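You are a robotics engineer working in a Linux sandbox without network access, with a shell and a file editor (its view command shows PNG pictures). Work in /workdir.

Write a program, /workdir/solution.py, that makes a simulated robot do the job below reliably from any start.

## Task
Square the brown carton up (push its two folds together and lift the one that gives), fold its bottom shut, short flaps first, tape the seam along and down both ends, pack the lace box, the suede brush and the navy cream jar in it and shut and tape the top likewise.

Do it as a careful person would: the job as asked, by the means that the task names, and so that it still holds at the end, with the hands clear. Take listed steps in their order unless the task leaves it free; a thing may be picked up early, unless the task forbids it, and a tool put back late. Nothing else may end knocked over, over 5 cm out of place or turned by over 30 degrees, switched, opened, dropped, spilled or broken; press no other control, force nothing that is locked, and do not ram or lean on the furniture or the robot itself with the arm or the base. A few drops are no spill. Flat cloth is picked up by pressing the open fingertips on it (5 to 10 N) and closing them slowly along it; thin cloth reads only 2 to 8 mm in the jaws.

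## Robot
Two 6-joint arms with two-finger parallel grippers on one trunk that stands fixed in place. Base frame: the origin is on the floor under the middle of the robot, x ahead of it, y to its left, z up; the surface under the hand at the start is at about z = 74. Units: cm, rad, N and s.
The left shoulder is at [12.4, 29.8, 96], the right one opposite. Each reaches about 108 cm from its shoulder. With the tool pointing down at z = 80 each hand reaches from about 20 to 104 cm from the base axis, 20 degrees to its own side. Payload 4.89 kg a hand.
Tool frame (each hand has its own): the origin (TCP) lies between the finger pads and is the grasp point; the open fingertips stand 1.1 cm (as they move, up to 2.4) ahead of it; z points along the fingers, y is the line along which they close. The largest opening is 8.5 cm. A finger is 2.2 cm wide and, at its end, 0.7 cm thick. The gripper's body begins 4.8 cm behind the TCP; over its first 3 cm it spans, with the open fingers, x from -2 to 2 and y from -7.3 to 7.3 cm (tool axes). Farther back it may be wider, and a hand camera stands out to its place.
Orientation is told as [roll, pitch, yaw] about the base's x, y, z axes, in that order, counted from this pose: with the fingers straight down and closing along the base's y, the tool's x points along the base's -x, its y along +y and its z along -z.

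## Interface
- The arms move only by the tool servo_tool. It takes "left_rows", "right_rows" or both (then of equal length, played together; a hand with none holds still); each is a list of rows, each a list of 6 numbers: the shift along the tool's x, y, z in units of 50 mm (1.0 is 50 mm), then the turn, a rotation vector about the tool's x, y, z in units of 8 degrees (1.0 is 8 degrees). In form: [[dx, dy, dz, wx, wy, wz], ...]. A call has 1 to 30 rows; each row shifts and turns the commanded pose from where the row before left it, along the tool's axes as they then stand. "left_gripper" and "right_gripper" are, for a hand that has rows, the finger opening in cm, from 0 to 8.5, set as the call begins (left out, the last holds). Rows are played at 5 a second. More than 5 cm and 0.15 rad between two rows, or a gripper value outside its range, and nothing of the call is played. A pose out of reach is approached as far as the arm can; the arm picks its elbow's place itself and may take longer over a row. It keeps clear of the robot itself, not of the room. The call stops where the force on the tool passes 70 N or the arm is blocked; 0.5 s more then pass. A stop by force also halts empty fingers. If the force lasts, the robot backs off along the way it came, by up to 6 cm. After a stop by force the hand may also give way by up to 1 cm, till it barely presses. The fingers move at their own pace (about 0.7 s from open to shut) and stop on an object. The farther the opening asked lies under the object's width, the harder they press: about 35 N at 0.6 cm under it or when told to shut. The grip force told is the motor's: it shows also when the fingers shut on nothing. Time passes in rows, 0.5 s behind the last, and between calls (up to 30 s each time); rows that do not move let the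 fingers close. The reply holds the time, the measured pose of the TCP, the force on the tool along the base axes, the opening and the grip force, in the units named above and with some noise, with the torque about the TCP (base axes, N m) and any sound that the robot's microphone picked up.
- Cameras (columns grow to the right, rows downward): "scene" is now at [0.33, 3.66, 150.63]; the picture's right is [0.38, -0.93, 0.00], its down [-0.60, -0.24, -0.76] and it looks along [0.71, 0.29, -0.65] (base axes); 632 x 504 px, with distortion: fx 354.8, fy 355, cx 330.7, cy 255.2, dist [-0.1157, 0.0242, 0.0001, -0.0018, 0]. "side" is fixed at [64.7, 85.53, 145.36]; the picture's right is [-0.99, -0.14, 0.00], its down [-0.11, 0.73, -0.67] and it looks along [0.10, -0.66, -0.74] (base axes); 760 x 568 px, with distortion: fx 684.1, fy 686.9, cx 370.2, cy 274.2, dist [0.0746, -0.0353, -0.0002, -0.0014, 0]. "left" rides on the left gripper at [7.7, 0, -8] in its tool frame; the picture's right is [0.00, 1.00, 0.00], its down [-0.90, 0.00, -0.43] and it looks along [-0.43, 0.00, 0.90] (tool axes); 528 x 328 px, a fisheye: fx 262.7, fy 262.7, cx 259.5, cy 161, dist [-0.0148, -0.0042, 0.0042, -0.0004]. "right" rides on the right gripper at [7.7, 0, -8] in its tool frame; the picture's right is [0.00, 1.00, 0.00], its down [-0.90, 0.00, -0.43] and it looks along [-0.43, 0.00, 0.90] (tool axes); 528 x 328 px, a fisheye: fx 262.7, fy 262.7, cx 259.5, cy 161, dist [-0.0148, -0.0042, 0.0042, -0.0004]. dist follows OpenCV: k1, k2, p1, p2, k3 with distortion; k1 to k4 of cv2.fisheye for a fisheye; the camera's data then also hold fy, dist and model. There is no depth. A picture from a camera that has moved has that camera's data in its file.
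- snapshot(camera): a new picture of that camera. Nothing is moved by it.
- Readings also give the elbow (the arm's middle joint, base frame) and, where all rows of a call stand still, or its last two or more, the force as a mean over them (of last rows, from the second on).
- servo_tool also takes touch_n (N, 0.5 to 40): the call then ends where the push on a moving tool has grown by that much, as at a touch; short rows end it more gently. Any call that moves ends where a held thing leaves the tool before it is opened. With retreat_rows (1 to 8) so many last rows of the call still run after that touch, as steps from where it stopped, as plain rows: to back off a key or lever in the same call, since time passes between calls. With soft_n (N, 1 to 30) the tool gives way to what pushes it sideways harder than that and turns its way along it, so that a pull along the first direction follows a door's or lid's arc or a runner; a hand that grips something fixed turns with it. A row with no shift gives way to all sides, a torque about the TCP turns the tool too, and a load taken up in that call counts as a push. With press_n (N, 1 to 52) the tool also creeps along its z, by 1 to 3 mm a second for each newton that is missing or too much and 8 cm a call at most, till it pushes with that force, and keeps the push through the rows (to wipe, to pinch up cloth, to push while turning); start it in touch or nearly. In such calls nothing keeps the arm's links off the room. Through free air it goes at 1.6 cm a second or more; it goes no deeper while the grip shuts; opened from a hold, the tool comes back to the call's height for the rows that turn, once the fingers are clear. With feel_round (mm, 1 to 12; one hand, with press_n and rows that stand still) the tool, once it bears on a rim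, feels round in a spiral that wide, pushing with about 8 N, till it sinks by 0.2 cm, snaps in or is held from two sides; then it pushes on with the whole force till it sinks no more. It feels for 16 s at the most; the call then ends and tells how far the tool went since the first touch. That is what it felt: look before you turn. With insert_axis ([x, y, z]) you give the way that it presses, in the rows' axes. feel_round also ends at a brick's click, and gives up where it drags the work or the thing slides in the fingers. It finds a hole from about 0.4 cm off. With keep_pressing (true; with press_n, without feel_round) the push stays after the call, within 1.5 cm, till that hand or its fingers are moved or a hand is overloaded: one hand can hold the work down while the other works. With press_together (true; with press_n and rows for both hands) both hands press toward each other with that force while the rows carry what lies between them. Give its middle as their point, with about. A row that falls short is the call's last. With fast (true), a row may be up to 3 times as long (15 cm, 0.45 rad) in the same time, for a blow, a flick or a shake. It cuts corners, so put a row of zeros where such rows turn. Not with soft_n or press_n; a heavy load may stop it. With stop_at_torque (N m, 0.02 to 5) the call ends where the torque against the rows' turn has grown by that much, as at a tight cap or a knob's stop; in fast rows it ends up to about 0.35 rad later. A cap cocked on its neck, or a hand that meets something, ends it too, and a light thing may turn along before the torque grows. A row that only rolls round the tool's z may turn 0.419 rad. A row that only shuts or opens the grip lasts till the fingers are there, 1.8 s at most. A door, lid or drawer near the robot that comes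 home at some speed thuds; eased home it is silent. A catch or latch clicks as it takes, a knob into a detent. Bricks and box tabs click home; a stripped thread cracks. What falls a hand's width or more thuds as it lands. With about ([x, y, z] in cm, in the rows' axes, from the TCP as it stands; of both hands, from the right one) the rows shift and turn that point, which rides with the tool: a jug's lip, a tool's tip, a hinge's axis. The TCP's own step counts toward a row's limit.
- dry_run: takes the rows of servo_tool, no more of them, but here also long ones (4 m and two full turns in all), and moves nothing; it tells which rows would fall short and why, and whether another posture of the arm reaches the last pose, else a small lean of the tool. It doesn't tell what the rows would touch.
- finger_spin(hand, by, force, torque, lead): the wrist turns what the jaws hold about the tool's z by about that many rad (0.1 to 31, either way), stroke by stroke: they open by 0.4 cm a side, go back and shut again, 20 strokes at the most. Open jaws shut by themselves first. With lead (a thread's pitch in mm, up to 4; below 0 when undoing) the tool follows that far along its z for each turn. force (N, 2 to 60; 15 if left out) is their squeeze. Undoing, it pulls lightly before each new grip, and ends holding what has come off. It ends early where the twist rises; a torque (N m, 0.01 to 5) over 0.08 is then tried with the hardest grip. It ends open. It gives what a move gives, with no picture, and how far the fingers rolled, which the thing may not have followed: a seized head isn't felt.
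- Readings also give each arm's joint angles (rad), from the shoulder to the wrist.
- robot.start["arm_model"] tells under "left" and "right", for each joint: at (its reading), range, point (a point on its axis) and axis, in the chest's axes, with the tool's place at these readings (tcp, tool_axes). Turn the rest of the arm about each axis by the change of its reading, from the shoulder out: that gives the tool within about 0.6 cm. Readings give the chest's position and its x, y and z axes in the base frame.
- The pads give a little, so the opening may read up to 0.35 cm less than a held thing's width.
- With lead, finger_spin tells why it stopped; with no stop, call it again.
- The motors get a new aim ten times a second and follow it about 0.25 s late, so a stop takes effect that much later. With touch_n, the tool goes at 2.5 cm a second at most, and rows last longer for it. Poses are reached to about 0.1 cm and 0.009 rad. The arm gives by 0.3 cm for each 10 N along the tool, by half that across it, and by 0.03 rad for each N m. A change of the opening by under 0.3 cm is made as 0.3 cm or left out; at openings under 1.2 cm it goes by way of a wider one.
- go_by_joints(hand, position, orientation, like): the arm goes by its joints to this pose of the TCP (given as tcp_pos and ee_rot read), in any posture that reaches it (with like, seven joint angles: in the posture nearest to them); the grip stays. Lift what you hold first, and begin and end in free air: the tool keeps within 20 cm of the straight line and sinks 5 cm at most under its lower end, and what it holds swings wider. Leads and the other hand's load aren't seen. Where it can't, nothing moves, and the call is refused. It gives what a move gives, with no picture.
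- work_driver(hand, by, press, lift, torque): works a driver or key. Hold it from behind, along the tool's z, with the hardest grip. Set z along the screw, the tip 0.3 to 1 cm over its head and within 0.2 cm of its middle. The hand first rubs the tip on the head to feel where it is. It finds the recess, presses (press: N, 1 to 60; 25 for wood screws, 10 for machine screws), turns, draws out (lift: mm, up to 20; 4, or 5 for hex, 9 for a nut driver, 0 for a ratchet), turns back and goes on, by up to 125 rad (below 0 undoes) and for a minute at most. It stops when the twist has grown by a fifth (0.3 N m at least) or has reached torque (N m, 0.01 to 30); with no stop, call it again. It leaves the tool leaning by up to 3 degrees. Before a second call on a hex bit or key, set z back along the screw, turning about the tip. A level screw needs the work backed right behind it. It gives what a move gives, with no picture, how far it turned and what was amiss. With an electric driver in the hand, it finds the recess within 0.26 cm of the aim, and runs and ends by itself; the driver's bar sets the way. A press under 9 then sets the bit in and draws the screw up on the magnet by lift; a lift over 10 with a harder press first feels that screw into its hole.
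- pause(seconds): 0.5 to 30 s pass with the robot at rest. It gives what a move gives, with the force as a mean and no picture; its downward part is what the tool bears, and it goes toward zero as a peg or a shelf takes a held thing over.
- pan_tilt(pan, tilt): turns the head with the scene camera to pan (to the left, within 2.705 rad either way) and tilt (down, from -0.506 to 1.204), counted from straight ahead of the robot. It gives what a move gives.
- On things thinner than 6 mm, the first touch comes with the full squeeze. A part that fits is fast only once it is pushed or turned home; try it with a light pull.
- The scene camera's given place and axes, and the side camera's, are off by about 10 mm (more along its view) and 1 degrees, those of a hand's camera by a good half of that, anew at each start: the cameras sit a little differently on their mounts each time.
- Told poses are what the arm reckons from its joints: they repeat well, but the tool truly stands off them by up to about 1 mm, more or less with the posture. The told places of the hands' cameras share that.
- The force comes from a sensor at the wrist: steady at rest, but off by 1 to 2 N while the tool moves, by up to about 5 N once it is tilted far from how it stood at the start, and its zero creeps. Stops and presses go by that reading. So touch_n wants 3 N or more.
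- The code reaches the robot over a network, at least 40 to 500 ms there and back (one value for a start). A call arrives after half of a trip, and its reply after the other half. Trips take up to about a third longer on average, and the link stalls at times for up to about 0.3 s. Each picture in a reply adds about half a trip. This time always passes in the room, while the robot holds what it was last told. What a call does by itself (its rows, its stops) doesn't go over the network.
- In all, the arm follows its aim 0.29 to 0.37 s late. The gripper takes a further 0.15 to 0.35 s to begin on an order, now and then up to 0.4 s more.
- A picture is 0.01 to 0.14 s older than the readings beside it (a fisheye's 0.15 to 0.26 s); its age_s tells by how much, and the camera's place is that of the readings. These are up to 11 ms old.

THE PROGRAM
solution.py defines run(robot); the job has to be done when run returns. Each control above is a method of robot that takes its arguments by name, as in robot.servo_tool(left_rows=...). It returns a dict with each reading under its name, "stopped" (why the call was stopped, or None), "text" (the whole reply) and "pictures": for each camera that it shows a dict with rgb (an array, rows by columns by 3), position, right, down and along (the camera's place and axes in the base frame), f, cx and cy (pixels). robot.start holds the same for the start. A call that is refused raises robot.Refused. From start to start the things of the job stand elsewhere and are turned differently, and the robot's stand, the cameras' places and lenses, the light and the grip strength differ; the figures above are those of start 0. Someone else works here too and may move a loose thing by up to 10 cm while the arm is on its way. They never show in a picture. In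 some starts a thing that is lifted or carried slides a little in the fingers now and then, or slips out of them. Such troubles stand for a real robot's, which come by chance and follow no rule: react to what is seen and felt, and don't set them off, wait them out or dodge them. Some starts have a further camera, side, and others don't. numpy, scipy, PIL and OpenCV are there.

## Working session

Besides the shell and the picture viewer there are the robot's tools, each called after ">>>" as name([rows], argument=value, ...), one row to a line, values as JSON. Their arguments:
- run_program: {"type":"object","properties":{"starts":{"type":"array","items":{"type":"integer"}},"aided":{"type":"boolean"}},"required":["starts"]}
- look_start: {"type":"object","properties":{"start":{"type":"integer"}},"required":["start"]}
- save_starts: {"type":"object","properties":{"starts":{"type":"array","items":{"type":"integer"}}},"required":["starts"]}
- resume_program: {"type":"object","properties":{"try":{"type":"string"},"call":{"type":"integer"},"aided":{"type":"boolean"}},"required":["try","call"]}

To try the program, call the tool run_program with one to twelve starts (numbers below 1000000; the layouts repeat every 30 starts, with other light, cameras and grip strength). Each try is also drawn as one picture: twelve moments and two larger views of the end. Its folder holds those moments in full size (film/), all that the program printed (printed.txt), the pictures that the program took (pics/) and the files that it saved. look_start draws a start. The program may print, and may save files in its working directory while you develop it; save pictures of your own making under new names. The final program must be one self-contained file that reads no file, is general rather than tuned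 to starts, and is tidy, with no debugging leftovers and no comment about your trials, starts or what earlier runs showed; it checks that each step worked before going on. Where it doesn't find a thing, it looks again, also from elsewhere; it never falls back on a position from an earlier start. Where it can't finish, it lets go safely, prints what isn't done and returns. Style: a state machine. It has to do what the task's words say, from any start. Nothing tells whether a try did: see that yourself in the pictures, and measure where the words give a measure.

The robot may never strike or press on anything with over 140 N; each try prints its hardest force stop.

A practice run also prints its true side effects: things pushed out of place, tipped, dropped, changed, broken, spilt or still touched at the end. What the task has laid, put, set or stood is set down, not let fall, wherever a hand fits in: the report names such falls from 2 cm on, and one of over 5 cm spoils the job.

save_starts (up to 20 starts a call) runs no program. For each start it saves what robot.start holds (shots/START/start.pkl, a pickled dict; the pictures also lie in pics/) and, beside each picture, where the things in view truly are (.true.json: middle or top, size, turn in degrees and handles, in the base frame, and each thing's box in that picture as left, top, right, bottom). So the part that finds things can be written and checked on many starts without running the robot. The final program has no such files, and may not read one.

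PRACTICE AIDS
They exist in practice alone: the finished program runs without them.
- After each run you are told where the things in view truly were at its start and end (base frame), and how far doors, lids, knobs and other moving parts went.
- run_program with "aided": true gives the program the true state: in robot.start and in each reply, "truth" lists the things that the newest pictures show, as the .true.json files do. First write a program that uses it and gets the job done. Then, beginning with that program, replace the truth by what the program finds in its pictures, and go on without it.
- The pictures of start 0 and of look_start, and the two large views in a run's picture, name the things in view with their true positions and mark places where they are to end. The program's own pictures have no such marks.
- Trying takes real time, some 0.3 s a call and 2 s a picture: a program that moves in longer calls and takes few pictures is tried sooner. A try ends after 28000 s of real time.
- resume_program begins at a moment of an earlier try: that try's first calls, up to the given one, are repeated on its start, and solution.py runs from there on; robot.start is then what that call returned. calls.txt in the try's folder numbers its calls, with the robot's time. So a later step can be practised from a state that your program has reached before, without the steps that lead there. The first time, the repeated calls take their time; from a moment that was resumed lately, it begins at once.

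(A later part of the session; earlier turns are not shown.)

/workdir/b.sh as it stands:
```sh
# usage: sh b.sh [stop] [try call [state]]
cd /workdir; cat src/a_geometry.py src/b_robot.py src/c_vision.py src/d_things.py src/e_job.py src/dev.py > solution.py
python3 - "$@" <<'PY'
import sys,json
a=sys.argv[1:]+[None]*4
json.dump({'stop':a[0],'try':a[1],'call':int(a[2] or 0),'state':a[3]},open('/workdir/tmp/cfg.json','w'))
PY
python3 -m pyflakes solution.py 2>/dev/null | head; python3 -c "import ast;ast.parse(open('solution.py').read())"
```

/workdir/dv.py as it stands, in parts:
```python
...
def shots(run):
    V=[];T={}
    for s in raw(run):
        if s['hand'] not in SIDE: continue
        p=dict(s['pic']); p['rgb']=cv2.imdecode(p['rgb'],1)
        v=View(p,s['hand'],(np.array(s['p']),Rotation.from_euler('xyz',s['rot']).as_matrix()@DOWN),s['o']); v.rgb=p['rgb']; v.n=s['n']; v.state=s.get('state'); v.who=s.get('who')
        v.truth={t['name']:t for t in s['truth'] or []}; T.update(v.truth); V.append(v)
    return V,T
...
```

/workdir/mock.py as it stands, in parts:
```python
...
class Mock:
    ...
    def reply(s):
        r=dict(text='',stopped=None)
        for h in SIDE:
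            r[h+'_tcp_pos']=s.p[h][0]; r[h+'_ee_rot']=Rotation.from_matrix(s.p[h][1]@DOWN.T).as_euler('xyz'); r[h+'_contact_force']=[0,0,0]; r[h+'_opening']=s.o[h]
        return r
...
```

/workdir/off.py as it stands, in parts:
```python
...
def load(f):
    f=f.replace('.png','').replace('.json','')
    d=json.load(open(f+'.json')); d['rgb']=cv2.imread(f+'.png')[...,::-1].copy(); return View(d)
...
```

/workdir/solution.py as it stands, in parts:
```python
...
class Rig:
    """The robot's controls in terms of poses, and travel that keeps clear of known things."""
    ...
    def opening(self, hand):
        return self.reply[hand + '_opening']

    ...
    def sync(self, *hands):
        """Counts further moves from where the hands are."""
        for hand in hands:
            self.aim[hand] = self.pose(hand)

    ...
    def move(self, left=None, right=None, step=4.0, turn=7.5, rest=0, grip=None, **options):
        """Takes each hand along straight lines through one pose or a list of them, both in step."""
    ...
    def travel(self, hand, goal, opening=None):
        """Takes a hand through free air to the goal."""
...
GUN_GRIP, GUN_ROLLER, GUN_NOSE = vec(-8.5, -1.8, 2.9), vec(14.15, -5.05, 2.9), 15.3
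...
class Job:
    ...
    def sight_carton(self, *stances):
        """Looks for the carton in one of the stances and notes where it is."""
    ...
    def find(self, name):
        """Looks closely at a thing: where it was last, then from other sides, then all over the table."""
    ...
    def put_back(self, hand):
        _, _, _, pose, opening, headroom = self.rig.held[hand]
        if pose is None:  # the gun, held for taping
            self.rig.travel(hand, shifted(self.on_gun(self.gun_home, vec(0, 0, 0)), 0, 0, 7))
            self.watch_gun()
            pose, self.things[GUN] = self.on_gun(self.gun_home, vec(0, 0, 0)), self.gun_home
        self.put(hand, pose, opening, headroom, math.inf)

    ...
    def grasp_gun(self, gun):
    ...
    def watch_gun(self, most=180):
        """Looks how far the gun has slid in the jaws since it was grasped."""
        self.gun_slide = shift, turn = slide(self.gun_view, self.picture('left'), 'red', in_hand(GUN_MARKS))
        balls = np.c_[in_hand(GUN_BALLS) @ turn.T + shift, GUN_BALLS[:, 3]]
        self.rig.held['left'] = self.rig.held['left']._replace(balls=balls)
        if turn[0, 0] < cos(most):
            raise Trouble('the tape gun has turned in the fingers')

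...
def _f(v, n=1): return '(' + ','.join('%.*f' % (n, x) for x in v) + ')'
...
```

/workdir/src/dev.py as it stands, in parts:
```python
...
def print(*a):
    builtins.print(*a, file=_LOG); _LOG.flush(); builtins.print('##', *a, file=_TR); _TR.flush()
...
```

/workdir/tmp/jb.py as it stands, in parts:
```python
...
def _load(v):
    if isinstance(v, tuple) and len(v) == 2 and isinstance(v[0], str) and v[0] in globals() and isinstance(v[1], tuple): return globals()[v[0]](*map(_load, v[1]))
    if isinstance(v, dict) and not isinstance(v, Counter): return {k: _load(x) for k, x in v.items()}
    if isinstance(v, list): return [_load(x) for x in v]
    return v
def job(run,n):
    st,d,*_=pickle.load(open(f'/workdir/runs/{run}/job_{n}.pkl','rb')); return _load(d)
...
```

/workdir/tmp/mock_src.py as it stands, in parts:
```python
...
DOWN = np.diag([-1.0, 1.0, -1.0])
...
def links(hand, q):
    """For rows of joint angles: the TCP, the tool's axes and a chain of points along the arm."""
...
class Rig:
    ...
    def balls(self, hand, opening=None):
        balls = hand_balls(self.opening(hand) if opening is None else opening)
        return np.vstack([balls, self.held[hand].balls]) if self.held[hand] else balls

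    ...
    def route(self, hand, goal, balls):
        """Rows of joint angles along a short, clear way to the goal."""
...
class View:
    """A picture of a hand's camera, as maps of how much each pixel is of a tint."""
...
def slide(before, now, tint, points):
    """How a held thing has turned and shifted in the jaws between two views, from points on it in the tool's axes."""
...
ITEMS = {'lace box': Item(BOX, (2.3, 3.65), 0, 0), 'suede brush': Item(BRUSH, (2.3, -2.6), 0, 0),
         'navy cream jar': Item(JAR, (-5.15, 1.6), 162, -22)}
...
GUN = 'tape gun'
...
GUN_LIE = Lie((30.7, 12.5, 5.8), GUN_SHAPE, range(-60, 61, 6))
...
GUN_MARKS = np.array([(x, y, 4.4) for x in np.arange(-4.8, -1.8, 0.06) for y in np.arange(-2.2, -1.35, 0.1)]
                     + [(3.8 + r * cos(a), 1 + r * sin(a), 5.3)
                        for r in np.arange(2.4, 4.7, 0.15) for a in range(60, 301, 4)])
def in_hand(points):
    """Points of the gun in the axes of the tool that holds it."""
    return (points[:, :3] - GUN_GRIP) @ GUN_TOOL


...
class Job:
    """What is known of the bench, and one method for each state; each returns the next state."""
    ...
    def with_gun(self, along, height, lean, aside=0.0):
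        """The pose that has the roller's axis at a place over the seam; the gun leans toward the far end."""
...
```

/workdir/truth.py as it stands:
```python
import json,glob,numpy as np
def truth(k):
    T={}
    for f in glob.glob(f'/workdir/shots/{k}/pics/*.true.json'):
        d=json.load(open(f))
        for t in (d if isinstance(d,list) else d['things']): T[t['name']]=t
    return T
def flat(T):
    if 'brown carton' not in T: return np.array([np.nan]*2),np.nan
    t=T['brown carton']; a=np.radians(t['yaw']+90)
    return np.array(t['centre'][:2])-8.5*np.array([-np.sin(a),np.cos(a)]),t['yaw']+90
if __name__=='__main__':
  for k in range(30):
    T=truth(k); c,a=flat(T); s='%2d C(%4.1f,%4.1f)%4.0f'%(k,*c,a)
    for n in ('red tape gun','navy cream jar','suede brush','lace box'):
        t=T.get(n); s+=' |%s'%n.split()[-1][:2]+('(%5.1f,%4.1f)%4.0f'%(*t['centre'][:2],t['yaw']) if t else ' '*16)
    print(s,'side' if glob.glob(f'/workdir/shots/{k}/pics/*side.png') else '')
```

```bash
cd /workdir && grep '^\[' runs/076_start157/log.txt | cut -c1-60 | sed -n 9,22p; awk '/^## \[.*take_gun/{c++} c==1||c==2' runs/076_start157/trace.txt | cut -c1-50,51-140 | sed 's/ -0 bbf.*//; s/ bbf.*//' | head -48; grep -n "def slide" -A32 src/c_vision.py
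```

```text
[108 t236 cpu20] square flat (74.1,26.8,-0.1) bbf0 btf0 bw17
[124 t284 cpu20] square squared (74.0,22.4,0.0) bbf0 btf0 bw
[126 t289 cpu21] stand squared (74.3,19.4,1.4) bbf0 btf0 bw9
[136 t319 cpu22] short_flaps bottom open (79.2,22.4,0.0) bbf
[144 t344 cpu23] long_flaps bottom half shut (79.3,22.4,-0.1
[160 t390 cpu24] take_gun bottom shut (79.0,22.3,0.1) bbf90 
[172 t423 cpu25] tape bottom shut (80.2,23.1,4.7) -0 bbf90 b
[182 t459 cpu33] take_gun bottom shut (80.2,23.1,4.7) -0 bbf
[182 t459 cpu33] return_gun bottom shut (80.2,23.1,4.7) -0 b
[184 t462 cpu33] take_gun bottom shut (80.2,23.1,4.7) -0 bbf
[198 t488 cpu34] tape bottom shut (80.1,23.0,4.8) -0 bbf90 b
[208 t531 cpu47] take_gun bottom shut (80.1,23.0,4.8) -0 bbf
[208 t531 cpu47] return_gun bottom shut (80.1,23.0,4.8) -0 b
[210 t535 cpu47] return_gun bottom shut (80.1,23.0,4.8) -0 b
## [160 t390 cpu24] take_gun bottom shut (79.0,22.3,0.1)
161 t394 look:907>travel:361>servo:2009 14 L(77.1,22.1,111.6) F(-0.3,-0.6,0.0) o8.5 R(79.2,23.0,94.8) F(0.2,-1.5,12.1) o0.0 
162 look:908>picture:889>picture:365 PIC left
163 t399 look:907>travel:361>servo:2009 13 L(87.2,58.3,102.0) F(0.1,-0.3,0.0) o8.5 R(79.2,23.0,94.8) F(0.8,-2.2,11.7) o0.0 
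164 look:908>picture:889>picture:365 PIC left
165 t407 grasp_gun:1496>travel:361>servo:2009 30 L(88.2,59.8,89.9) F(-0.2,-0.5,0.0) o6.0 R(79.2,23.0,94.8) F(0.8,-1.2,11.7) o0.0 
166 t412 grasp_gun:1496>travel:361>servo:2009 21 L(84.8,58.7,84.9) F(0.0,-0.7,-0.3) o6.0 R(79.2,23.0,94.8) F(0.7,-1.7,11.9) o0.0 
167 grasp_gun:1497>picture:889>picture:365 PIC left
168 t417 take_gun:1531>grasp_gun:1500>servo:2009 17 L(86.7,58.7,76.9) F(-0.1,-0.9,0.2) o6.0 R(79.2,23.0,94.8) F(0.8,-1.4,11.9) o0.0 
169 t419 grasp_gun:1502>grip:256>servo:2009 1 L(86.7,58.8,77.0) F(0.8,-0.4,0.0) o2.2 R(79.2,23.0,94.8) F(0.8,-2.0,12.0) o0.0 
170 t421 take_gun:1531>grasp_gun:1510>servo:2009 3 L(86.7,58.7,77.6) F(0.3,-0.6,-4.4) o2.2 R(79.2,23.0,94.8) F(0.3,-1.8,11.9) o0.0 
171 grasp_gun:1511>picture:889>picture:365 PIC left
172 t423 take_gun:1531>grasp_gun:1512>servo:2009 5 L(86.7,58.7,84.1) F(-0.1,-0.4,-4.9) o2.2 R(79.2,23.0,94.8) F(1.0,-1.2,11.7) o0.0 
## [172 t423 cpu25] tape bottom shut (80.2,23.1,4.7)
173 t434 tape:1562>travel:361>servo:2009 30 L(85.0,53.2,126.8) F(-0.6,-0.6,-5.1) o2.2 R(79.2,23.0,94.8) F(0.5,-1.5,11.8) o0.0 
174 t437 tape:1562>travel:361>servo:2009 10 L(84.8,52.2,116.5) F(-0.4,-0.4,-4.9) o2.2 R(79.2,23.0,94.8) F(0.4,-1.6,12.1) o0.0 
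175 watch_gun:1516>picture:889>picture:365 PIC left
## tape: the tape gun has turned in the fingers
176 t448 put_back:1283>travel:361>servo:2009 30 L(81.9,58.6,109.3) F(0.0,-1.0,-4.7) o2.2 R(79.2,23.0,94.8) F(0.8,-1.2,12.1) o0.0 
177 t451 put_back:1283>travel:361>servo:2009 12 L(87.2,58.8,84.3) F(-0.2,-0.9,-4.2) o2.2 R(79.2,23.0,94.8) F(0.5,-1.5,12.1) o0.0 
178 watch_gun:1516>picture:889>picture:365 PIC left
179 t452 put:1272>travel:361>servo:2009 2 L(87.3,58.8,83.0) F(-0.4,-0.7,-4.4) o2.2 R(79.2,23.0,94.8) F(0.7,-1.5,12.0) o0.0 
180 t456 put_back:1286>put:1273>servo:2009 15 L(87.5,58.8,78.1) F(0.2,-0.8,-3.1) o2.2 R(79.2,23.0,95.0) F(1.4,-1.2,5.8) o0.0 STOP stopped in
181 t458 put:1277>grip:256>servo:2009 1 L(87.5,58.8,78.1) F(0.3,-0.7,-0.2) o6.0 R(79.2,23.0,95.1) F(0.9,-1.2,5.9) o0.0 
182 t459 put_back:1286>put:1278>servo:2009 3 L(87.4,58.8,82.9) F(-0.1,-1.1,-0.6) o6.0 R(79.2,23.0,95.1) F(0.8,-1.2,5.8) o0.0 
## [182 t459 cpu33] take_gun bottom shut (80.2,23.1,4.7)
## [182 t459 cpu33] return_gun bottom shut (80.2,23.1,4.7)
183 t462 look:907>travel:361>servo:2009 9 L(86.1,60.6,102.0) F(0.2,0.0,0.1) o8.5 R(79.2,23.0,95.1) F(0.7,-1.6,6.4) o0.0 
184 look:908>picture:889>picture:365 PIC left
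221:def slide(before, now, tint, points):
222-    """How a held thing has turned and shifted in the jaws between two views, from points on it in the tool's axes."""
223-    def motion(values):
224-        return vec(values[0], 0, values[1]), rot(EY, values[2])
225-
226-    values = np.zeros(3)
227-    for blur in (12, 5, 1.5):
228-        first, second = (cv2.GaussianBlur(view.likeness(tint), (0, 0), blur) for view in (before, now))
229-        wanted, seen = before.sample(first, before.tool[0] + points @ before.tool[1].T)
230-
231-        def misses(values):
232-            shift, turn = motion(values)
233-            like, also = now.sample(second, now.tool[0] + (points @ turn.T + shift) @ now.tool[1].T)
234-            return np.r_[((like - wanted) * also)[seen], values * (5, 5, 0.02)]
235-
236-        values = least_squares(lambda v: misses(v - 10), values + 10, diff_step=2e-3, x_scale=(1, 1, 5)).x - 10
237-    return motion(values)
238-
239-
240-def mat_corner(views):
241-    """The x of the blue mat's near side and the y of its left side."""
242-    xs, ys = np.arange(50, 105, 0.5), np.arange(-25, 25, 0.5)
243-    points = np.stack(np.broadcast_arrays(xs[:, None], ys, TABLE), axis=-1)
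244-    samples = [view.sample(view.likeness('blue'), points) for view in views]
245-    blue = sum(like * seen for like, seen in samples) > 0.45 * (sum(seen for _, seen in samples) + 0.3)
246-    xs, ys = xs[blue.sum(1) > 24], ys[blue.sum(0) > 28]
247-    if not (xs.size and ys.size):
248-        raise Trouble('the mat on the table is not seen')
249-    return xs.min(), ys.max()
250-
251-
252-def table_edge(views, mat_side):
253-    """The x of the table's front edge: the line before the mat that is an edge of plain colours in all views."""
```

```bash
cd /workdir && cat > tmp/sl.py <<'EOF'
import sys,pickle,cv2,numpy as np
exec(''.join(open('/workdir/src/%s.py'%f).read() for f in ('a_geometry','b_robot','c_vision','d_things')))
for run in sys.argv[1:]:
    f=open('/workdir/runs/%s/shots.pkl'%run,'rb'); S=[]
    while True:
        try: S.append(pickle.load(f))
        except EOFError: break
    def view(s):
        p=dict(s['pic']); p['rgb']=cv2.imdecode(p['rgb'],1)
        return View(p,s['hand'],(np.array(s['p'],float),Rotation.from_euler('xyz',s['rot']).as_matrix()@DOWN),s['o'])
    first=None; out=[]; ims=[]
    for s in S:
        if 'p' not in s: continue
        if s['who'].startswith('grasp_gun') and s['o']<3: first=view(s); out.append('|'); ims.append(cv2.imdecode(s['pic']['rgb'],1)[...,::-1])
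        elif 'watch_gun' in s['who']:
            sh,tu=slide(first,view(s),'red',in_hand(GUN_MARKS))
            out.append('%d:(%.1f,%.1f,%.1f)'%(s['n'],sh[0],sh[2],np.degrees(np.arctan2(tu[0,2],tu[0,0])))); ims.append(cv2.imdecode(s['pic']['rgb'],1)[...,::-1])
    print(run,' '.join(out))
    cv2.imwrite('/workdir/tmp/v.png',np.vstack([np.hstack(ims[i:i+3]) for i in (0,3)]))
EOF
python3 tmp/sl.py 066_start187 064_start157 066_start184 066_start188 066_start182 076_start14 076_start157
```

```text
066_start187 | 179:(0.1,0.0,-2.4) 184:(0.0,-0.0,-1.6) 223:(-0.3,-0.0,-7.4) | 369:(0.1,0.0,-2.6) 374:(-0.0,-0.0,-1.9) 412:(-0.0,0.1,-2.1)
064_start157 | 159:(-0.7,-0.2,-19.7) 162:(-1.1,-0.5,-27.8) | 221:(-0.6,-0.2,-17.7) 224:(-0.8,-0.4,-19.0) | 247:(0.1,0.0,-0.1) 252:(0.1,0.0,0.4) 292:(0.1,0.0,0.5) | 427:(-0.8,-0.3,-21.5) 430:(-0.9,-0.4,-22.8) | 457:(0.2,0.0,-0.0) 462:(0.2,0.1,0.4) 501:(0.1,0.0,0.7)
066_start184 | 116:(0.1,-0.0,0.0) 121:(0.0,-0.1,0.1) 157:(-0.1,0.0,0.7) | 285:(-0.2,-0.0,-17.6) 288:(-0.4,0.0,-17.9) | 311:(0.1,-0.0,-0.1) 316:(-0.0,-0.1,0.6)
066_start188 | 131:(0.0,-0.0,-0.6) 136:(-0.0,-0.0,-0.1) 174:(-0.0,0.0,0.7) | 299:(0.1,0.0,-0.8) 304:(0.1,0.1,-0.8) 341:(0.1,0.1,0.1)
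066_start182 | 162:(0.0,-0.0,-0.3) 167:(-0.0,-0.0,0.2) 205:(0.0,0.0,0.2) | 332:(0.5,0.3,-0.0) 337:(0.4,0.3,0.5) 377:(0.5,0.3,-0.3)
076_start14 | 122:(-0.2,-0.0,-7.0) 127:(-0.1,0.0,-6.4) 164:(-0.2,0.0,-4.7)Traceback (most recent call last):
  File "/workdir/tmp/sl.py", line 19, in <module>
    cv2.imwrite('/workdir/tmp/v.png',np.vstack([np.hstack(ims[i:i+3]) for i in (0,3)]))
                                     ~~~~~~~~~^^^^^^^^^^^^^^^^^^^^^^^^^^^^^^^^^^^^^^^^
    return _nx.concatenate(arrs, 0, dtype=dtype, casting=casting)
           ~~~~~~~~~~~~~~~^^^^^^^^^^^^^^^^^^^^^^^^^^^^^^^^^^^^^^^
ValueError: all the input array dimensions except for the concatenation axis must match exactly, but along dimension 1, the array at index 0 has size 1584 and the array at index 1 has size 528
```

View /workdir/tmp/v.png

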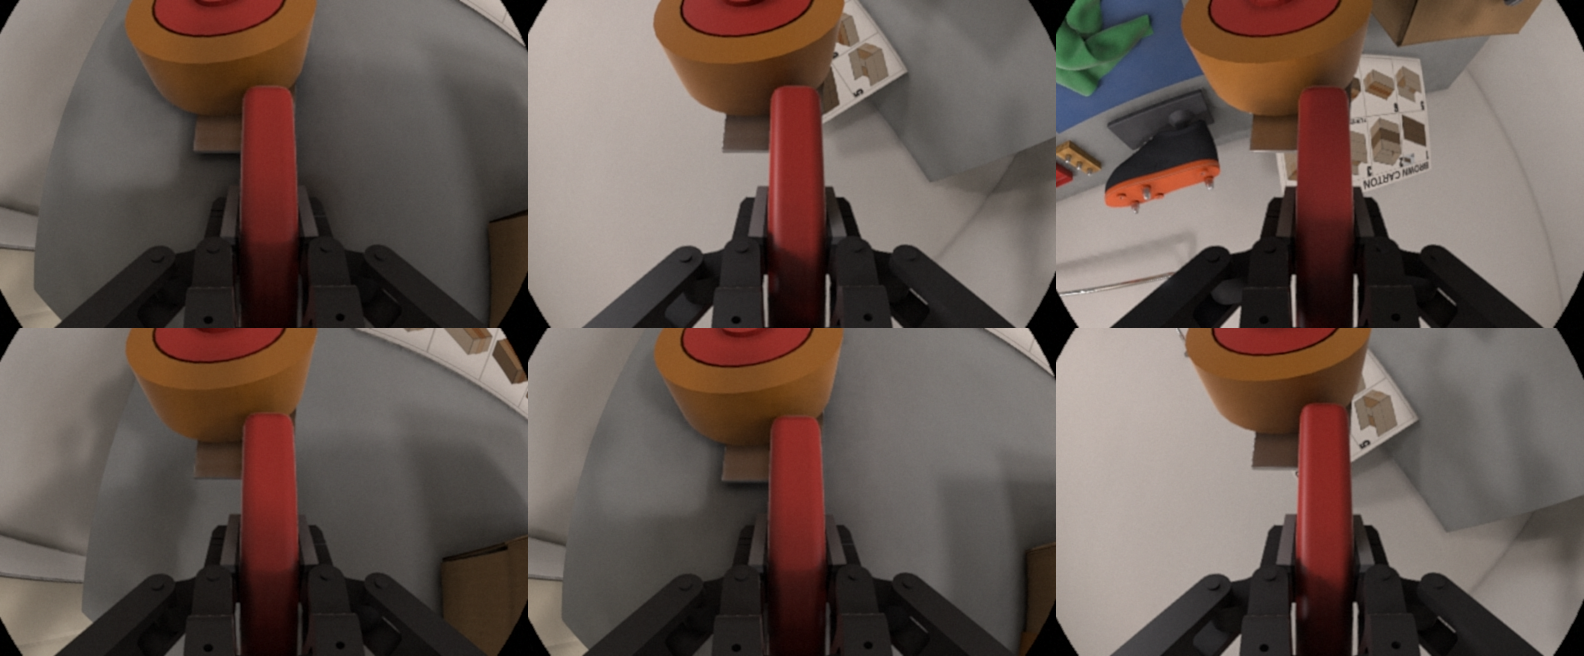

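```bash
cd /workdir && sed -i '$d' tmp/sl.py && python3 tmp/sl.py 076_start157; grep "tape:1562" runs/076_start157/trace.txt | cut -c1-90; python3 - <<'EOF'
import glob,pickle
rs=[]
for r in sorted(glob.glob('/workdir/runs/06[0-6]_start*'))+sorted(glob.glob('/workdir/runs/05[69]_start*')):
    g=0
    for f in glob.glob(r+'/job_*.pkl'):
        try: d=pickle.load(open(f,'rb'))
        except Exception: continue
        if d[0]=='tape': g=max(g,d[4]['left_grasp_force']); E=d[1]['edge']
    if 0<g<25: rs.append((g,E,r.split('/')[-1]))
print(sorted(rs))
open('/workdir/tmp/weak.txt','w').write(' '.join(r[2] for r in sorted(rs)))
EOF
python3 tmp/sl.py $(cat tmp/weak.txt) 2>&1 | cut -c1-200
```

```text
076_start157 | 175:(-0.7,-0.3,-18.6) 178:(-0.9,-0.4,-19.5) | 201:(-0.7,-0.2,-20.6) 204:(0.4,-0.4,60.7) | 256:(-0.7,-0.2,-19.6) 259:(-0.8,-0.3,-20.5) | 282:(-0.5,-0.1,-13.4) 285:(-0.6,-0.2,-14.3) | 308:(-0.8,-0.3,-22.6) 311:(-1.0,-0.4,-24.5) | 334:(-0.8,-0.2,-21.4) 337:(-0.9,-0.4,-22.7) | 359:(-0.4,-0.1,-12.0) 362:(-0.6,-0.2,-13.2) | 384:(-0.6,-0.2,-19.4) 387:(-0.8,-0.4,-19.9) | 409:(0.0,-0.0,-0.1)
173 t434 tape:1562>travel:361>servo:2009 30 L(85.0,53.2,126.8) F(-0.6,-0.6,-5.1) o2.2 R(79
174 t437 tape:1562>travel:361>servo:2009 10 L(84.8,52.2,116.5) F(-0.4,-0.4,-4.9) o2.2 R(79
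199 t498 tape:1562>travel:361>servo:2009 30 L(85.1,53.4,129.8) F(-0.1,-0.4,-5.2) o2.2 R(79
200 t501 tape:1562>travel:361>servo:2009 11 L(84.6,52.1,116.6) F(-0.6,-0.5,-5.0) o2.2 R(79
254 t675 tape:1562>travel:361>servo:2009 30 L(80.0,51.3,119.5) F(-0.1,-0.3,-5.2) o2.2 R(77
255 t677 tape:1562>travel:361>servo:2009 5 L(81.5,51.8,116.6) F(-0.6,-1.1,-5.0) o2.2 R(77.
280 t739 tape:1562>travel:361>servo:2009 30 L(79.5,53.0,130.4) F(-0.5,-0.4,-5.2) o2.2 R(77
281 t743 tape:1562>travel:361>servo:2009 15 L(81.3,51.8,116.5) F(-0.6,-0.6,-4.5) o2.2 R(77
306 t802 tape:1562>travel:361>servo:2009 30 L(80.0,50.8,119.8) F(-0.6,-0.3,-5.1) o2.2 R(77
307 t804 tape:1562>travel:361>servo:2009 4 L(81.5,51.6,116.5) F(-0.7,-0.1,-4.6) o2.2 R(77.
332 t865 tape:1562>travel:361>servo:2009 30 L(79.9,50.9,119.8) F(-0.8,0.0,-5.7) o2.2 R(77.
333 t866 tape:1562>travel:361>servo:2009 4 L(81.4,51.7,116.5) F(-0.2,-0.3,-5.3) o2.2 R(77.
358 t931 tape:1562>travel:361>servo:2009 30 L(81.3,51.6,116.5) F(-0.4,-0.6,-5.1) o2.2 R(77
382 t987 tape:1562>travel:361>servo:2009 30 L(79.9,51.2,119.4) F(0.2,-0.5,-4.8) o2.2 R(77.
383 t989 tape:1562>travel:361>servo:2009 5 L(81.3,51.7,116.5) F(-0.8,-0.2,-5.4) o2.2 R(77.
[(19.7, np.float64(58.69999999999999), '064_start174'), (20.3, np.float64(68.69999999999999), '064_start157'), (20.7, np.float64(63.70000000000022), '062_start132'), (21.7, np.float64(68.79999999999998), '066_start187'), (21.8, np.float64(63.60000000000022), '056_start33'), (21.8, np.float64(63.70000000000022), '056_start55'), (21.9, np.float64(63.70000000000022), '056_start50'), (23.1, np.float64(63.69999999999999), '064_start145'), (23.3, np.float64(58.70000000000015), '060_start131'), (23.3, np.float64(58.80000000000015), '056_start54'), (23.5, np.float64(58.59999999999999), '064_start164'), (23.7, np.float64(63.800000000000225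), '060_start122'), (24.4, np.float64(63.69999999999999), '066_start188'), (24.9, np.float64(63.69999999999999), '066_start182')]
064_start174 | 116:(0.0,0.0,-0.6) 121:(0.0,0.0,-0.3) 161:(0.1,0.1,0.5) | 285:(0.0,0.0,-0.5) 290:(-0.0,-0.0,0.2) 332:(0.1,0.1,0.4)
064_start157 | 159:(-0.7,-0.2,-19.7) 162:(-1.1,-0.5,-27.8) | 221:(-0.6,-0.2,-17.7) 224:(-0.8,-0.4,-19.0) | 247:(0.1,0.0,-0.1) 252:(0.1,0.0,0.4) 292:(0.1,0.0,0.5) | 427:(-0.8,-0.3,-21.5) 430:(-0.9,-0.4
062_start132 | 152:(0.1,0.0,-1.6) 157:(0.1,0.1,-1.3) 201:(0.1,0.1,1.1) | 340:(0.1,0.1,-2.1) 345:(0.2,0.1,-1.9) 383:(0.0,0.1,0.0)
066_start187 | 179:(0.1,0.0,-2.4) 184:(0.0,-0.0,-1.6) 223:(-0.3,-0.0,-7.4) | 369:(0.1,0.0,-2.6) 374:(-0.0,-0.0,-1.9) 412:(-0.0,0.1,-2.1)
056_start33 | 133:(0.0,-0.0,-0.8) 138:(-0.1,-0.1,-0.0) 180:(0.1,0.0,0.5) | 304:(-0.0,-0.0,-0.1) 309:(-0.0,-0.0,-0.2) 346:(0.2,0.1,0.2)
056_start55 | 134:(0.1,0.0,-0.9) 139:(0.1,0.1,-0.2) 181:(0.1,0.1,0.6) | 307:(0.1,0.0,-0.8) 312:(0.1,0.1,-0.6) 353:(0.1,0.1,0.0)
056_start50 | 158:(-0.2,-0.1,-7.3) 163:(-0.2,-0.1,-6.8) 199:(-0.3,-0.1,-7.0) | 323:(0.1,-0.0,-0.2) 328:(0.0,-0.0,0.1) 365:(0.1,0.0,0.0)
064_start145 | 149:(-0.0,-0.0,-0.1) 154:(-0.1,-0.0,0.4) 196:(0.1,0.0,0.3) | 322:(-0.0,-0.0,-0.2) 327:(-0.0,-0.0,0.2) 368:(0.1,0.1,-0.6)
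060_start131 | 118:(0.1,0.1,-0.4) 123:(0.2,0.1,0.3) 164:(0.1,0.1,0.4) | 287:(0.1,0.1,-4.1) 292:(0.1,0.1,-3.7) 332:(-0.1,0.0,-3.2)
056_start54 | 122:(0.0,0.0,-1.1) 127:(-0.0,0.0,-0.1) 165:(0.3,0.3,-6.6) | 286:(-0.0,-0.0,-0.4) 291:(0.0,0.0,-0.5) 329:(0.1,0.1,0.7)
064_start164 | 117:(0.0,-0.0,-0.9) 122:(0.1,0.0,-0.9) 162:(0.1,0.0,0.8) | 285:(0.1,0.0,-1.2) 290:(0.1,0.1,-1.3) 327:(0.1,0.1,-0.2)
060_start122 | 162:(0.1,0.0,-0.8) 167:(-0.0,-0.0,-0.2) 209:(0.1,0.1,0.6) | 336:(0.1,-0.0,-0.0) 341:(-0.0,-0.1,0.3) 380:(0.1,0.0,-0.2)
066_start188 | 131:(0.0,-0.0,-0.6) 136:(-0.0,-0.0,-0.1) 174:(-0.0,0.0,0.7) | 299:(0.1,0.0,-0.8) 304:(0.1,0.1,-0.8) 341:(0.1,0.1,0.1)
066_start182 | 162:(0.0,-0.0,-0.3) 167:(-0.0,-0.0,0.2) 205:(0.0,0.0,0.2) | 332:(0.5,0.3,-0.0) 337:(0.4,0.3,0.5) 377:(0.5,0.3,-0.3)
```

```bash
cd /workdir && cat tmp/jb.py; sed -n 1,60p mock.py | cut -c1-200
```

```text
import glob,pickle,re,sys
from dv import *
exec(open('/workdir/src/e_job.py').read())
def _load(v):
    if isinstance(v, tuple) and len(v) == 2 and isinstance(v[0], str) and v[0] in globals() and isinstance(v[1], tuple): return globals()[v[0]](*map(_load, v[1]))
    if isinstance(v, dict) and not isinstance(v, Counter): return {k: _load(x) for k, x in v.items()}
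    if isinstance(v, list): return [_load(x) for x in v]
    return v
def job(run,n):
    st,d,*_=pickle.load(open(f'/workdir/runs/{run}/job_{n}.pkl','rb')); return _load(d)
if __name__=='__main__':
    for n in sys.argv[2:]:
        d=job(sys.argv[1],int(n)); print(n,d['edge'],{k:np.array(b[:3]) for k,b in d['things'].items()})
# kinematic mock: python3 mock.py [layouts] [stop state]
import sys,re,time,traceback,pickle
src=''.join(open(f'/workdir/src/{f}.py').read() for f in ('a_geometry','b_robot','c_vision','d_things','e_job'))
IGN=['not between','has not opened','not in the fingers','no longer where','no tape comes','meets something on its way','no tape on']
def sub(m):
    return 'pass #' if any(k in m.group(0) for k in IGN) else m.group(0)
src=re.sub(r"raise Trouble\(.*",sub,src).replace('while squeeze() < 8 and','while False and').replace('if squeeze() < 8:','if False:')
open('/workdir/tmp/mock_src.py','w').write(src)
exec(compile(src,'/workdir/tmp/mock_src.py','exec'))
np.set_printoptions(precision=1,suppress=True,linewidth=170)
import truth as TR
class Mock:
    class Refused(Exception): pass
    def __init__(s):
        s.p={'left':(vec(44.5,46.9,100.7),DOWN),'right':(vec(60,-8,98.6),DOWN)}; s.o=dict(left=8.5,right=8.5); s.start=s.reply(); s.n=0; s.rows=0; s.warn={}
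    def reply(s):
        r=dict(text='',stopped=None)
        for h in SIDE:
            r[h+'_tcp_pos']=s.p[h][0]; r[h+'_ee_rot']=Rotation.from_matrix(s.p[h][1]@DOWN.T).as_euler('xyz'); r[h+'_contact_force']=[0,0,0]; r[h+'_opening']=s.o[h]
        return r
    def w(s,what,val):
        who='>'.join('%s:%d'%(f.name,f.lineno) for f in traceback.extract_stack() if 'mock_src' in f.filename and f.name not in('work','play','move'))
        k=(what,s.job.end,who); s.warn[k]=min(s.warn.get(k,99),round(float(val),1))
    def servo_tool(s,**kw):
        s.n+=1; n=max(len(kw.get(h+'_rows',[])) for h in SIDE); s.rows+=n
        for h in SIDE: s.o[h]=kw.get(h+'_gripper',s.o[h])
        for i in range(n):
            for h in SIDE:
                if h+'_rows' in kw:
                    r=np.array(kw[h+'_rows'][i]); p,R=s.p[h]
                    if np.linalg.norm(r[:3])>1 or np.linalg.norm(r[3:])*8>8.59: s.w('long row',0)
                    s.p[h]=p+R@r[:3]*5,R@Rotation.from_rotvec(r[3:]*8,degrees=True).as_matrix()
                    if not reachable(h,[s.p[h]],0):
                        q=joints(h,[s.p[h]],None)[0]; s.w('reach %s %s'%(h,'spin' if abs(q[5])>3.02 else 'roll' if abs(q[4])>1.37 else 'elbow' if q[2]>2.7 else 'span'),0)
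            B={h:arm_balls(h,joints(h,[s.p[h]],None),s.job.rig.balls(h,s.o[h])) for h in SIDE}
            d=(np.linalg.norm(B['left'][0][0][:,None]-B['right'][0][0],axis=-1)-B['left'][1][:,None]-B['right'][1]).min()
            if d<1: s.w('arms',d)
            for h in SIDE:
                if h+'_rows' not in kw: continue
                c,r=B[h][0][0],B[h][1]
                for j,b in enumerate(s.job.furniture):
                    d=(b.distance(c)-r).min()
                    if d<(0.3 if j<4 else 4): s.w('furn%d '%j+h,d)
                for nm,b in s.job.things.items():
                    if nm in [x.name for x in s.job.rig.held.values() if x]: continue
                    d=min((x.distance(c)-r).min() for x in (gun_blocks(b) if nm==GUN else [b]))
                    if d<0.2 and not any(f.name in('pick','put','pull','grasp_gun') for f in traceback.extract_stack()): s.w(nm+' '+h,d)
                big=r>1.9
                d=(region(s.job.edge,200,-90,90,0).distance(c[big])-r[big]).min()
                if d<0.3 and not s.job.rig.held[h]: s.w('table '+h,d)
                if s.job.carton is not None:
                    d=(s.job.carton.distance(c[r>3])-r[r>3]).min()
                    if d<0.3: s.w('carton '+h,d)
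        return s.reply()
class FV:
    def likeness(s,t): return 0
    def sample(s,a,p): return np.ones(len(p)),np.ones(len(p),bool)

class FV0(FV):
    def sample(s,a,p): return np.zeros(len(p)),np.ones(len(p),bool)
```

```bash
cd /workdir && cat > tmp/mom.py <<'EOF'
import sys; sys.path.insert(0,'/workdir'); sys.path.insert(0,'/workdir/tmp')
from jb import *
from jb import _load
class R:
    class Refused(Exception): pass
def load(run,n):
    st,d,aim,held,last=pickle.load(open(f'/workdir/runs/{run}/job_{n}.pkl','rb'))
    r=R(); r.start=last; j=Job(r); j.__dict__.update(_load(d)); j.rig.held=_load(held); j.rig.aim=aim; j.lies={n: GUN_LIE if n == GUN else ITEMS[n].lies[0] for n in j.things}
    return st,j
com=in_hand(np.array([[3.0,0,2.9]]))[0]
def moments(axes):
    g=-axes[:,2,:]  # gravity in tool axes
    return np.cross(com,g)[:,1]
if __name__=='__main__':
  for run in sys.argv[1:]:
    for f in sorted(glob.glob(f'/workdir/runs/{run}/job_*.pkl'),key=lambda f:int(re.findall(r'\d+',f)[-1])):
        n=int(re.findall(r'\d+',f)[-1]); st,j=load(run,n)
        if st!='tape': continue
        q=j.rig.route('left',j.with_gun(12,8,55,7),j.rig.balls('left'))
        tcp,axes,_=links('left',q); m=moments(axes)
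        print(run,n,j.end,'E%.0f'%j.edge,'len',len(q),'zmax %.0f'%tcp[:,2].max(),'m0 %.1f min %.1f'%(m[0],m.min() if m[0]>0 else m.max()),np.round(m[::5],0))
EOF
python3 tmp/mom.py 076_start157 064_start157 066_start187 064_start174 056_start50 076_start14 066_start184 2>&1 | cut -c1-200
```

```text
076_start157 172 bottom E69 len 70 zmax 121 m0 -11.5 min 0.0 [-12. -11. -11. -11. -11. -11. -11. -11. -10.  -8.  -6.  -4.  -2.  -0.]
076_start157 198 bottom E69 len 82 zmax 134 m0 -11.5 min 0.0 [-12. -11. -11. -11. -11. -11. -11. -11. -10.  -9.  -7.  -5.  -3.  -1.   0.   0.   0.]
076_start157 253 bottom E69 len 79 zmax 134 m0 -11.5 min -0.0 [-12. -11. -11. -11. -11. -11. -11. -11. -10.  -8.  -7.  -5.  -3.  -1.  -0.  -0.]
076_start157 279 bottom E69 len 78 zmax 121 m0 -11.5 min -0.0 [-12. -11. -11. -11. -11. -11. -11. -11. -11. -10.  -9.  -8.  -6.  -4.  -1.  -0.]
076_start157 305 bottom E69 len 78 zmax 121 m0 -11.5 min -0.0 [-12. -11. -11. -11. -11. -11. -11. -11. -11. -10.  -9.  -8.  -6.  -4.  -1.  -0.]
076_start157 331 bottom E69 len 78 zmax 121 m0 -11.5 min -0.0 [-12. -11. -11. -11. -11. -11. -11. -11. -11. -10.  -9.  -8.  -6.  -4.  -1.  -0.]
076_start157 357 bottom E69 len 58 zmax 120 m0 -11.5 min 0.0 [-11. -11. -11. -11. -11. -10.  -9.  -7.  -5.  -3.  -1.   0.]
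076_start157 381 bottom E69 len 78 zmax 121 m0 -11.5 min -0.0 [-12. -11. -11. -11. -11. -11. -11. -11. -11. -10.  -9.  -8.  -6.  -4.  -1.  -0.]
064_start157 156 bottom E69 len 65 zmax 121 m0 -11.5 min -0.0 [-12. -11. -11. -11. -11. -11. -10.  -9.  -8.  -6.  -4.  -2.  -0.]
064_start157 218 bottom E69 len 72 zmax 126 m0 -11.5 min -0.0 [-12. -11. -11. -11. -11. -11. -11. -10.  -9.  -8.  -6.  -4.  -2.  -0.  -0.]
064_start157 244 bottom E69 len 84 zmax 125 m0 -11.5 min -0.0 [-12. -11. -11. -11. -11. -11. -11. -11. -11. -10.  -9.  -8.  -6.  -4.  -2.  -0.  -0.]
064_start157 424 top E69 len 77 zmax 122 m0 -11.5 min 0.0 [-12. -11. -11. -11. -11. -11. -11. -11. -10.  -8.  -7.  -5.  -3.  -1.   0.   0.]
064_start157 454 top E69 len 76 zmax 122 m0 -11.5 min -0.0 [-12. -11. -11. -11. -11. -11. -11. -11. -10.  -8.  -7.  -5.  -3.  -1.  -0.  -0.]
066_start187 176 bottom E69 len 65 zmax 121 m0 -11.5 min -0.0 [-12. -11. -11. -11. -11. -11. -10.  -9.  -8.  -6.  -4.  -2.  -0.]
066_start187 366 top E69 len 73 zmax 117 m0 -11.5 min 0.0 [-12. -11. -11. -11. -11. -11. -11. -11. -10.  -8.  -7.  -5.  -3.  -1.   0.]
064_start174 113 bottom E59 len 91 zmax 134 m0 -11.5 min 0.0 [-12. -11. -11. -11. -11. -11. -11. -11. -10. -10.  -9.  -7.  -6.  -5.  -3.  -1.  -0.  -0.   0.]
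064_start174 282 top E59 len 94 zmax 126 m0 -11.5 min 0.0 [-12. -11. -11. -11. -11. -11. -11. -11. -11. -10. -10.  -9.  -7.  -6.  -4.  -2.  -0.   0.   0.]
056_start50 155 bottom E64 len 69 zmax 121 m0 -11.5 min 0.0 [-12. -11. -11. -11.  -9.  -9.  -8.  -7.  -6.  -5.  -4.  -3.  -1.   0.]
056_start50 320 top E64 len 69 zmax 115 m0 -11.5 min -0.0 [-11. -11. -11. -10.  -9.  -9.  -8.  -7.  -6.  -5.  -4.  -3.  -1.  -0.]
076_start14 119 bottom E59 len 76 zmax 120 m0 -11.5 min -0.0 [-12. -11. -11. -11. -11. -11. -11. -11. -11. -10.  -8.  -7.  -5.  -3.  -1.  -0.]
066_start184 113 bottom E64 len 74 zmax 121 m0 -11.5 min 0.0 [-12. -11. -11. -11. -10.  -9.  -8.  -8.  -7.  -6.  -5.  -4.  -3.  -1.   0.]
066_start184 282 top E64 len 74 zmax 117 m0 -11.5 min -0.0 [-12. -11. -11. -11. -10.  -9.  -8.  -8.  -7.  -6.  -5.  -4.  -3.  -1.  -0.]
066_start184 308 top E64 len 92 zmax 126 m0 -11.5 min 0.0 [-12. -11. -11. -11. -11. -11. -11. -11. -11. -10.  -9.  -8.  -7.  -5.  -4.  -2.   0.   0.   0.]
```

```bash
cd /workdir && cat > tmp/x_sag.py <<'EOF'

# ---- practice: how the gun sags
PACE = [3.0, 0.14]
def _travel(self, hand, goal, opening=None):
    self.sync(hand)
    widest = max(self.opening(hand), opening or 0)
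    tcp, axes, _ = links(hand, self.route(hand, goal, self.balls(hand, widest)))
    step, rate = PACE if self.held[hand] else (4.5, 0.14)
    turns = Rotation.from_matrix(axes[1:] @ axes[:-1].transpose(0, 2, 1)).magnitude()
    effort = np.r_[0, np.cumsum(np.maximum(np.linalg.norm(np.diff(tcp, axis=0), axis=1) / step, turns / rate))]
    keep = [0]
    for index in range(1, len(effort) - 1):
        if effort[index + 1] - effort[keep[-1]] > 1:
            keep.append(index)
    path = [(tcp[index], axes[index]) for index in keep[1:]] + [goal]
    self.move(**{hand: path}, step=4.8, turn=8.3, rest=1, grip=None if opening is None else {hand: opening})
    self.sync(hand)
Rig.travel = _travel
def work(job, state):
    rig = job.rig
    def sag():
        job.watch_gun(); sh, tu = job.gun_slide
        return '(%.1f,%.1f,%.1f)' % (sh[0], sh[2], np.degrees(np.arctan2(tu[0, 2], tu[0, 0])))
    job.sight_carton('bottom shut')
    for gx, pace in VARIANTS:
        GUN_GRIP[0] = gx; PACE[:] = pace
        job.grasp_gun(job.find(GUN)); a = sag(); job.gun_slide = np.zeros(3), np.eye(3)
        rig.robot.pause(seconds=6); b = sag(); job.gun_slide = np.zeros(3), np.eye(3)
        rig.travel('left', job.with_gun(12, 8, 55, 7)); c = sag()
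        job.put_back('left'); sh, tu = job.gun_slide
        print(gx, pace, 'lifted', a, 'waited', b, 'there', c, 'back %.1f' % np.degrees(np.arctan2(tu[0, 2], tu[0, 0])), rig.reply['clock'], _f(job.things[GUN][:3]))
VARIANTS = [(-8.5, (3.0, .14)), (-8.5, (1.6, .07)), (-7.5, (3.0, .14)), (-6.5, (3.0, .14))] * 3
EOF
sh b.sh none 076_start157 160 take_gun && cat tmp/x_sag.py >> solution.py
```

```text
(no output)
```

>>> resume_program(try="076_start157", call=160, aided=true)

```text
start 157: the program ran to its end; ended at 1151 s after 271 calls; force stops 0; side effects: carton back bottom is still touched; carton front bottom is still touched; picture: runs/077_start157/film.png
truly, at the start (base frame, cm): brown carton middle [84.6, 35.2, 74.2], turned -93.0 degrees; lace box middle [104.8, 4.1, 75.3], turned -177.0 degrees; brown carton inside top [80.2, 35.4, 82.8], turned -93.0 degrees; suede brush middle [88.3, 0.3, 76.0], turned 3.0 degrees; navy cream jar middle [77.2, 3.2, 76.1], turned -24.0 degrees; brown carton left bottom flap middle [75.8, 39.2, 74.9], turned to 0.0 degrees (shut 90.0, open 0.0); brown carton right bottom flap middle [74.5, 15.2, 74.5], turned to -0.0 degrees (shut 90.0, open 0.0); brown carton front bottom flap middle [75.3, 35.7, 74.2], turned to 0.0 degrees (shut 90.0, open 0.0); brown carton back bottom flap middle [74.3, 18.8, 75.2], turned to 0.0 degrees (shut 90.0, open 0.0); polishing cloth middle [91.1, -20.9, 76.1], its own corners [[85.2, -13.9, 74.2], [83.0, -23.6, 74.2], [98.2, -21.1, 74.2], [96.5, -9.6, 74.3]], 30% lying open; brown carton left wall middle [84.8, 38.7, 74.9], turned to 2.0 degrees (shut 90.0, open 0.0); brown carton back wall middle [83.6, 18.2, 75.2], turned to 178.0 degrees (shut 90.0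, open 0.0)
truly, at the end (base frame, cm): brown carton middle [70.7, 22.0, 87.6], turned -85.0 degrees; lace box middle [93.7, 38.1, 75.3], turned -91.0 degrees; brown carton inside top [79.3, 22.8, 92.1], turned -85.0 degrees; suede brush middle [75.8, -5.8, 76.1], turned 30.0 degrees; navy cream jar middle [98.1, 24.1, 76.1], turned 51.0 degrees; brown carton back bottom flap middle [83.8, 23.4, 94.0], turned to 72.6 degrees (shut 90.0, open 0.0); brown carton front bottom flap middle [74.6, 22.4, 94.4], turned to 67.3 degrees (shut 90.0, open 0.0); brown carton right bottom flap middle [80.0, 15.0, 91.8], turned to 96.5 degrees (shut 90.0, open 0.0); brown carton left bottom flap middle [78.6, 30.8, 91.8], turned to 97.2 degrees (shut 90.0, open 0.0); red tape gun middle [95.3, 60.7, 76.9], turned 1.0 degrees; brown carton back wall middle [87.9, 23.8, 87.6], turned to 89.5 degrees (shut 90.0, open 0.0); brown carton right wall middle [80.4, 10.7, 87.6], turned to 90.5 degrees (shut 90.0, open 0.0); brown carton left wall middle [78.2, 35.0, 87.6], turned to 90.5 degrees (shut 90.0, open 0.0); brown carton back top flap middle [87.9, 23.8, 78.3], turned to 0.9 degrees (shut 90.0, open 0.0); brown carton front top flap middle [70.8, 22.0, 78.3], turned to 2.4 degrees (shut 90.0, open 0.0); brown carton left top flap middle [78.2, 35.0, 78.7], turned to 0.0 degrees (shut 90.0, open 0.0)
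truly, parts that move: brown carton left bottom flap turns from 90 (shut) to 0 (open) degrees: 0 at the start, 0 to 166.9 on the way, 97.2 at the end; brown carton right bottom flap turns from 90 (shut) to 0 (open) degrees: -0 at the start, -0 to 163.3 on the way, 96.5 at the end; brown carton front bottom flap turns from 90 (shut) to 0 (open) degrees: 0 at the start, -1.4 to 87.7 on the way, 67.3 at the end; brown carton back bottom flap turns from 90 (shut) to 0 (open) degrees: 0 at the start, -0.9 to 90.4 on the way, 72.6 at the end; brown carton left wall turns from 90 (shut) to 0 (open) degrees: 2 at the start, 2 to 135 on the way, 90.5 at the end; brown carton back wall turns from 90 (shut) to 0 (open) degrees: 178 at the start, 45 to 178 on the way, 89.5 at the end; brown carton back top flap turns from 90 (shut) to 0 (open) degrees: 0 at the start, 0 to 3.2 on the way, 0.9 at the end; brown carton front top flap turns from 90 (shut) to 0 (open) degrees: 0 at the start, -1.8 to 2.4 on the way, 2.4 at the end
```

```bash
cd /workdir && cat runs/077_start157/log.txt | cut -c1-200
```

```text
-8.5 (3.0, 0.14) lifted (-0.2,-0.0,-8.6) waited (-0.6,-0.2,-18.2) there (-0.5,-0.2,-20.2) back 54.4 465.2 (95.2,60.6,0.5)
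-8.5 (1.6, 0.07) lifted (0.0,0.0,-0.1) waited (0.0,0.0,-0.1) there (0.2,0.1,-0.4) back 0.1 533.3 (95.2,60.6,0.5)
-7.5 (3.0, 0.14) lifted (-0.1,-0.0,-0.2) waited (-0.1,-0.1,-0.5) there (-0.0,0.0,-3.0) back -5.3 593.5 (95.2,60.6,0.5)
-6.5 (3.0, 0.14) lifted (0.0,-0.0,-0.2) waited (-0.0,0.0,-0.6) there (-0.0,0.1,-2.6) back -3.4 652.8 (95.2,60.6,0.5)
-8.5 (3.0, 0.14) lifted (-0.3,-0.2,-5.5) waited (-0.6,-0.3,-14.7) there (-0.5,-0.2,-16.0) back -16.4 707.7 (95.2,60.6,0.5)
-8.5 (1.6, 0.07) lifted (-0.0,-0.0,-0.4) waited (-0.1,-0.1,-2.1) there (-0.0,-0.0,-3.9) back -3.7 784.8 (95.2,60.6,0.5)
-7.5 (3.0, 0.14) lifted (-0.1,-0.0,-1.6) waited (-0.1,-0.0,-1.9) there (-0.1,0.1,-4.1) back -8.9 846.6 (95.2,60.6,0.5)
-6.5 (3.0, 0.14) lifted (-0.0,-0.0,-0.2) waited (-0.0,-0.0,-0.5) there (0.1,0.0,-0.7) back -1.5 904.0 (95.2,60.6,0.5)
-8.5 (3.0, 0.14) lifted (-0.4,-0.2,-9.1) waited (-0.6,-0.3,-14.1) there (-0.5,-0.2,-15.9) back -16.7 958.5 (95.2,60.6,0.5)
-8.5 (1.6, 0.07) lifted (-0.5,-0.1,-10.4) waited (-0.7,-0.2,-16.9) there (-0.6,-0.2,-17.8) back -18.7 1032.4 (95.2,60.6,0.5)
-7.5 (3.0, 0.14) lifted (-0.1,-0.0,-1.8) waited (-0.2,-0.0,-2.2) there (-0.1,0.0,-4.3) back -9.0 1095.9 (95.2,60.6,0.5)
-6.5 (3.0, 0.14) lifted (-0.0,-0.0,0.0) waited (-0.0,-0.0,-0.3) there (0.0,0.1,-0.7) back -1.2 1151.2 (95.2,60.6,0.5)
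[431 t1151] end -0 bbf73 btf1 bw90 fbf67 ftf2 lbf97 ltf0 lw90 rbf96 rtf-0 rw91
```

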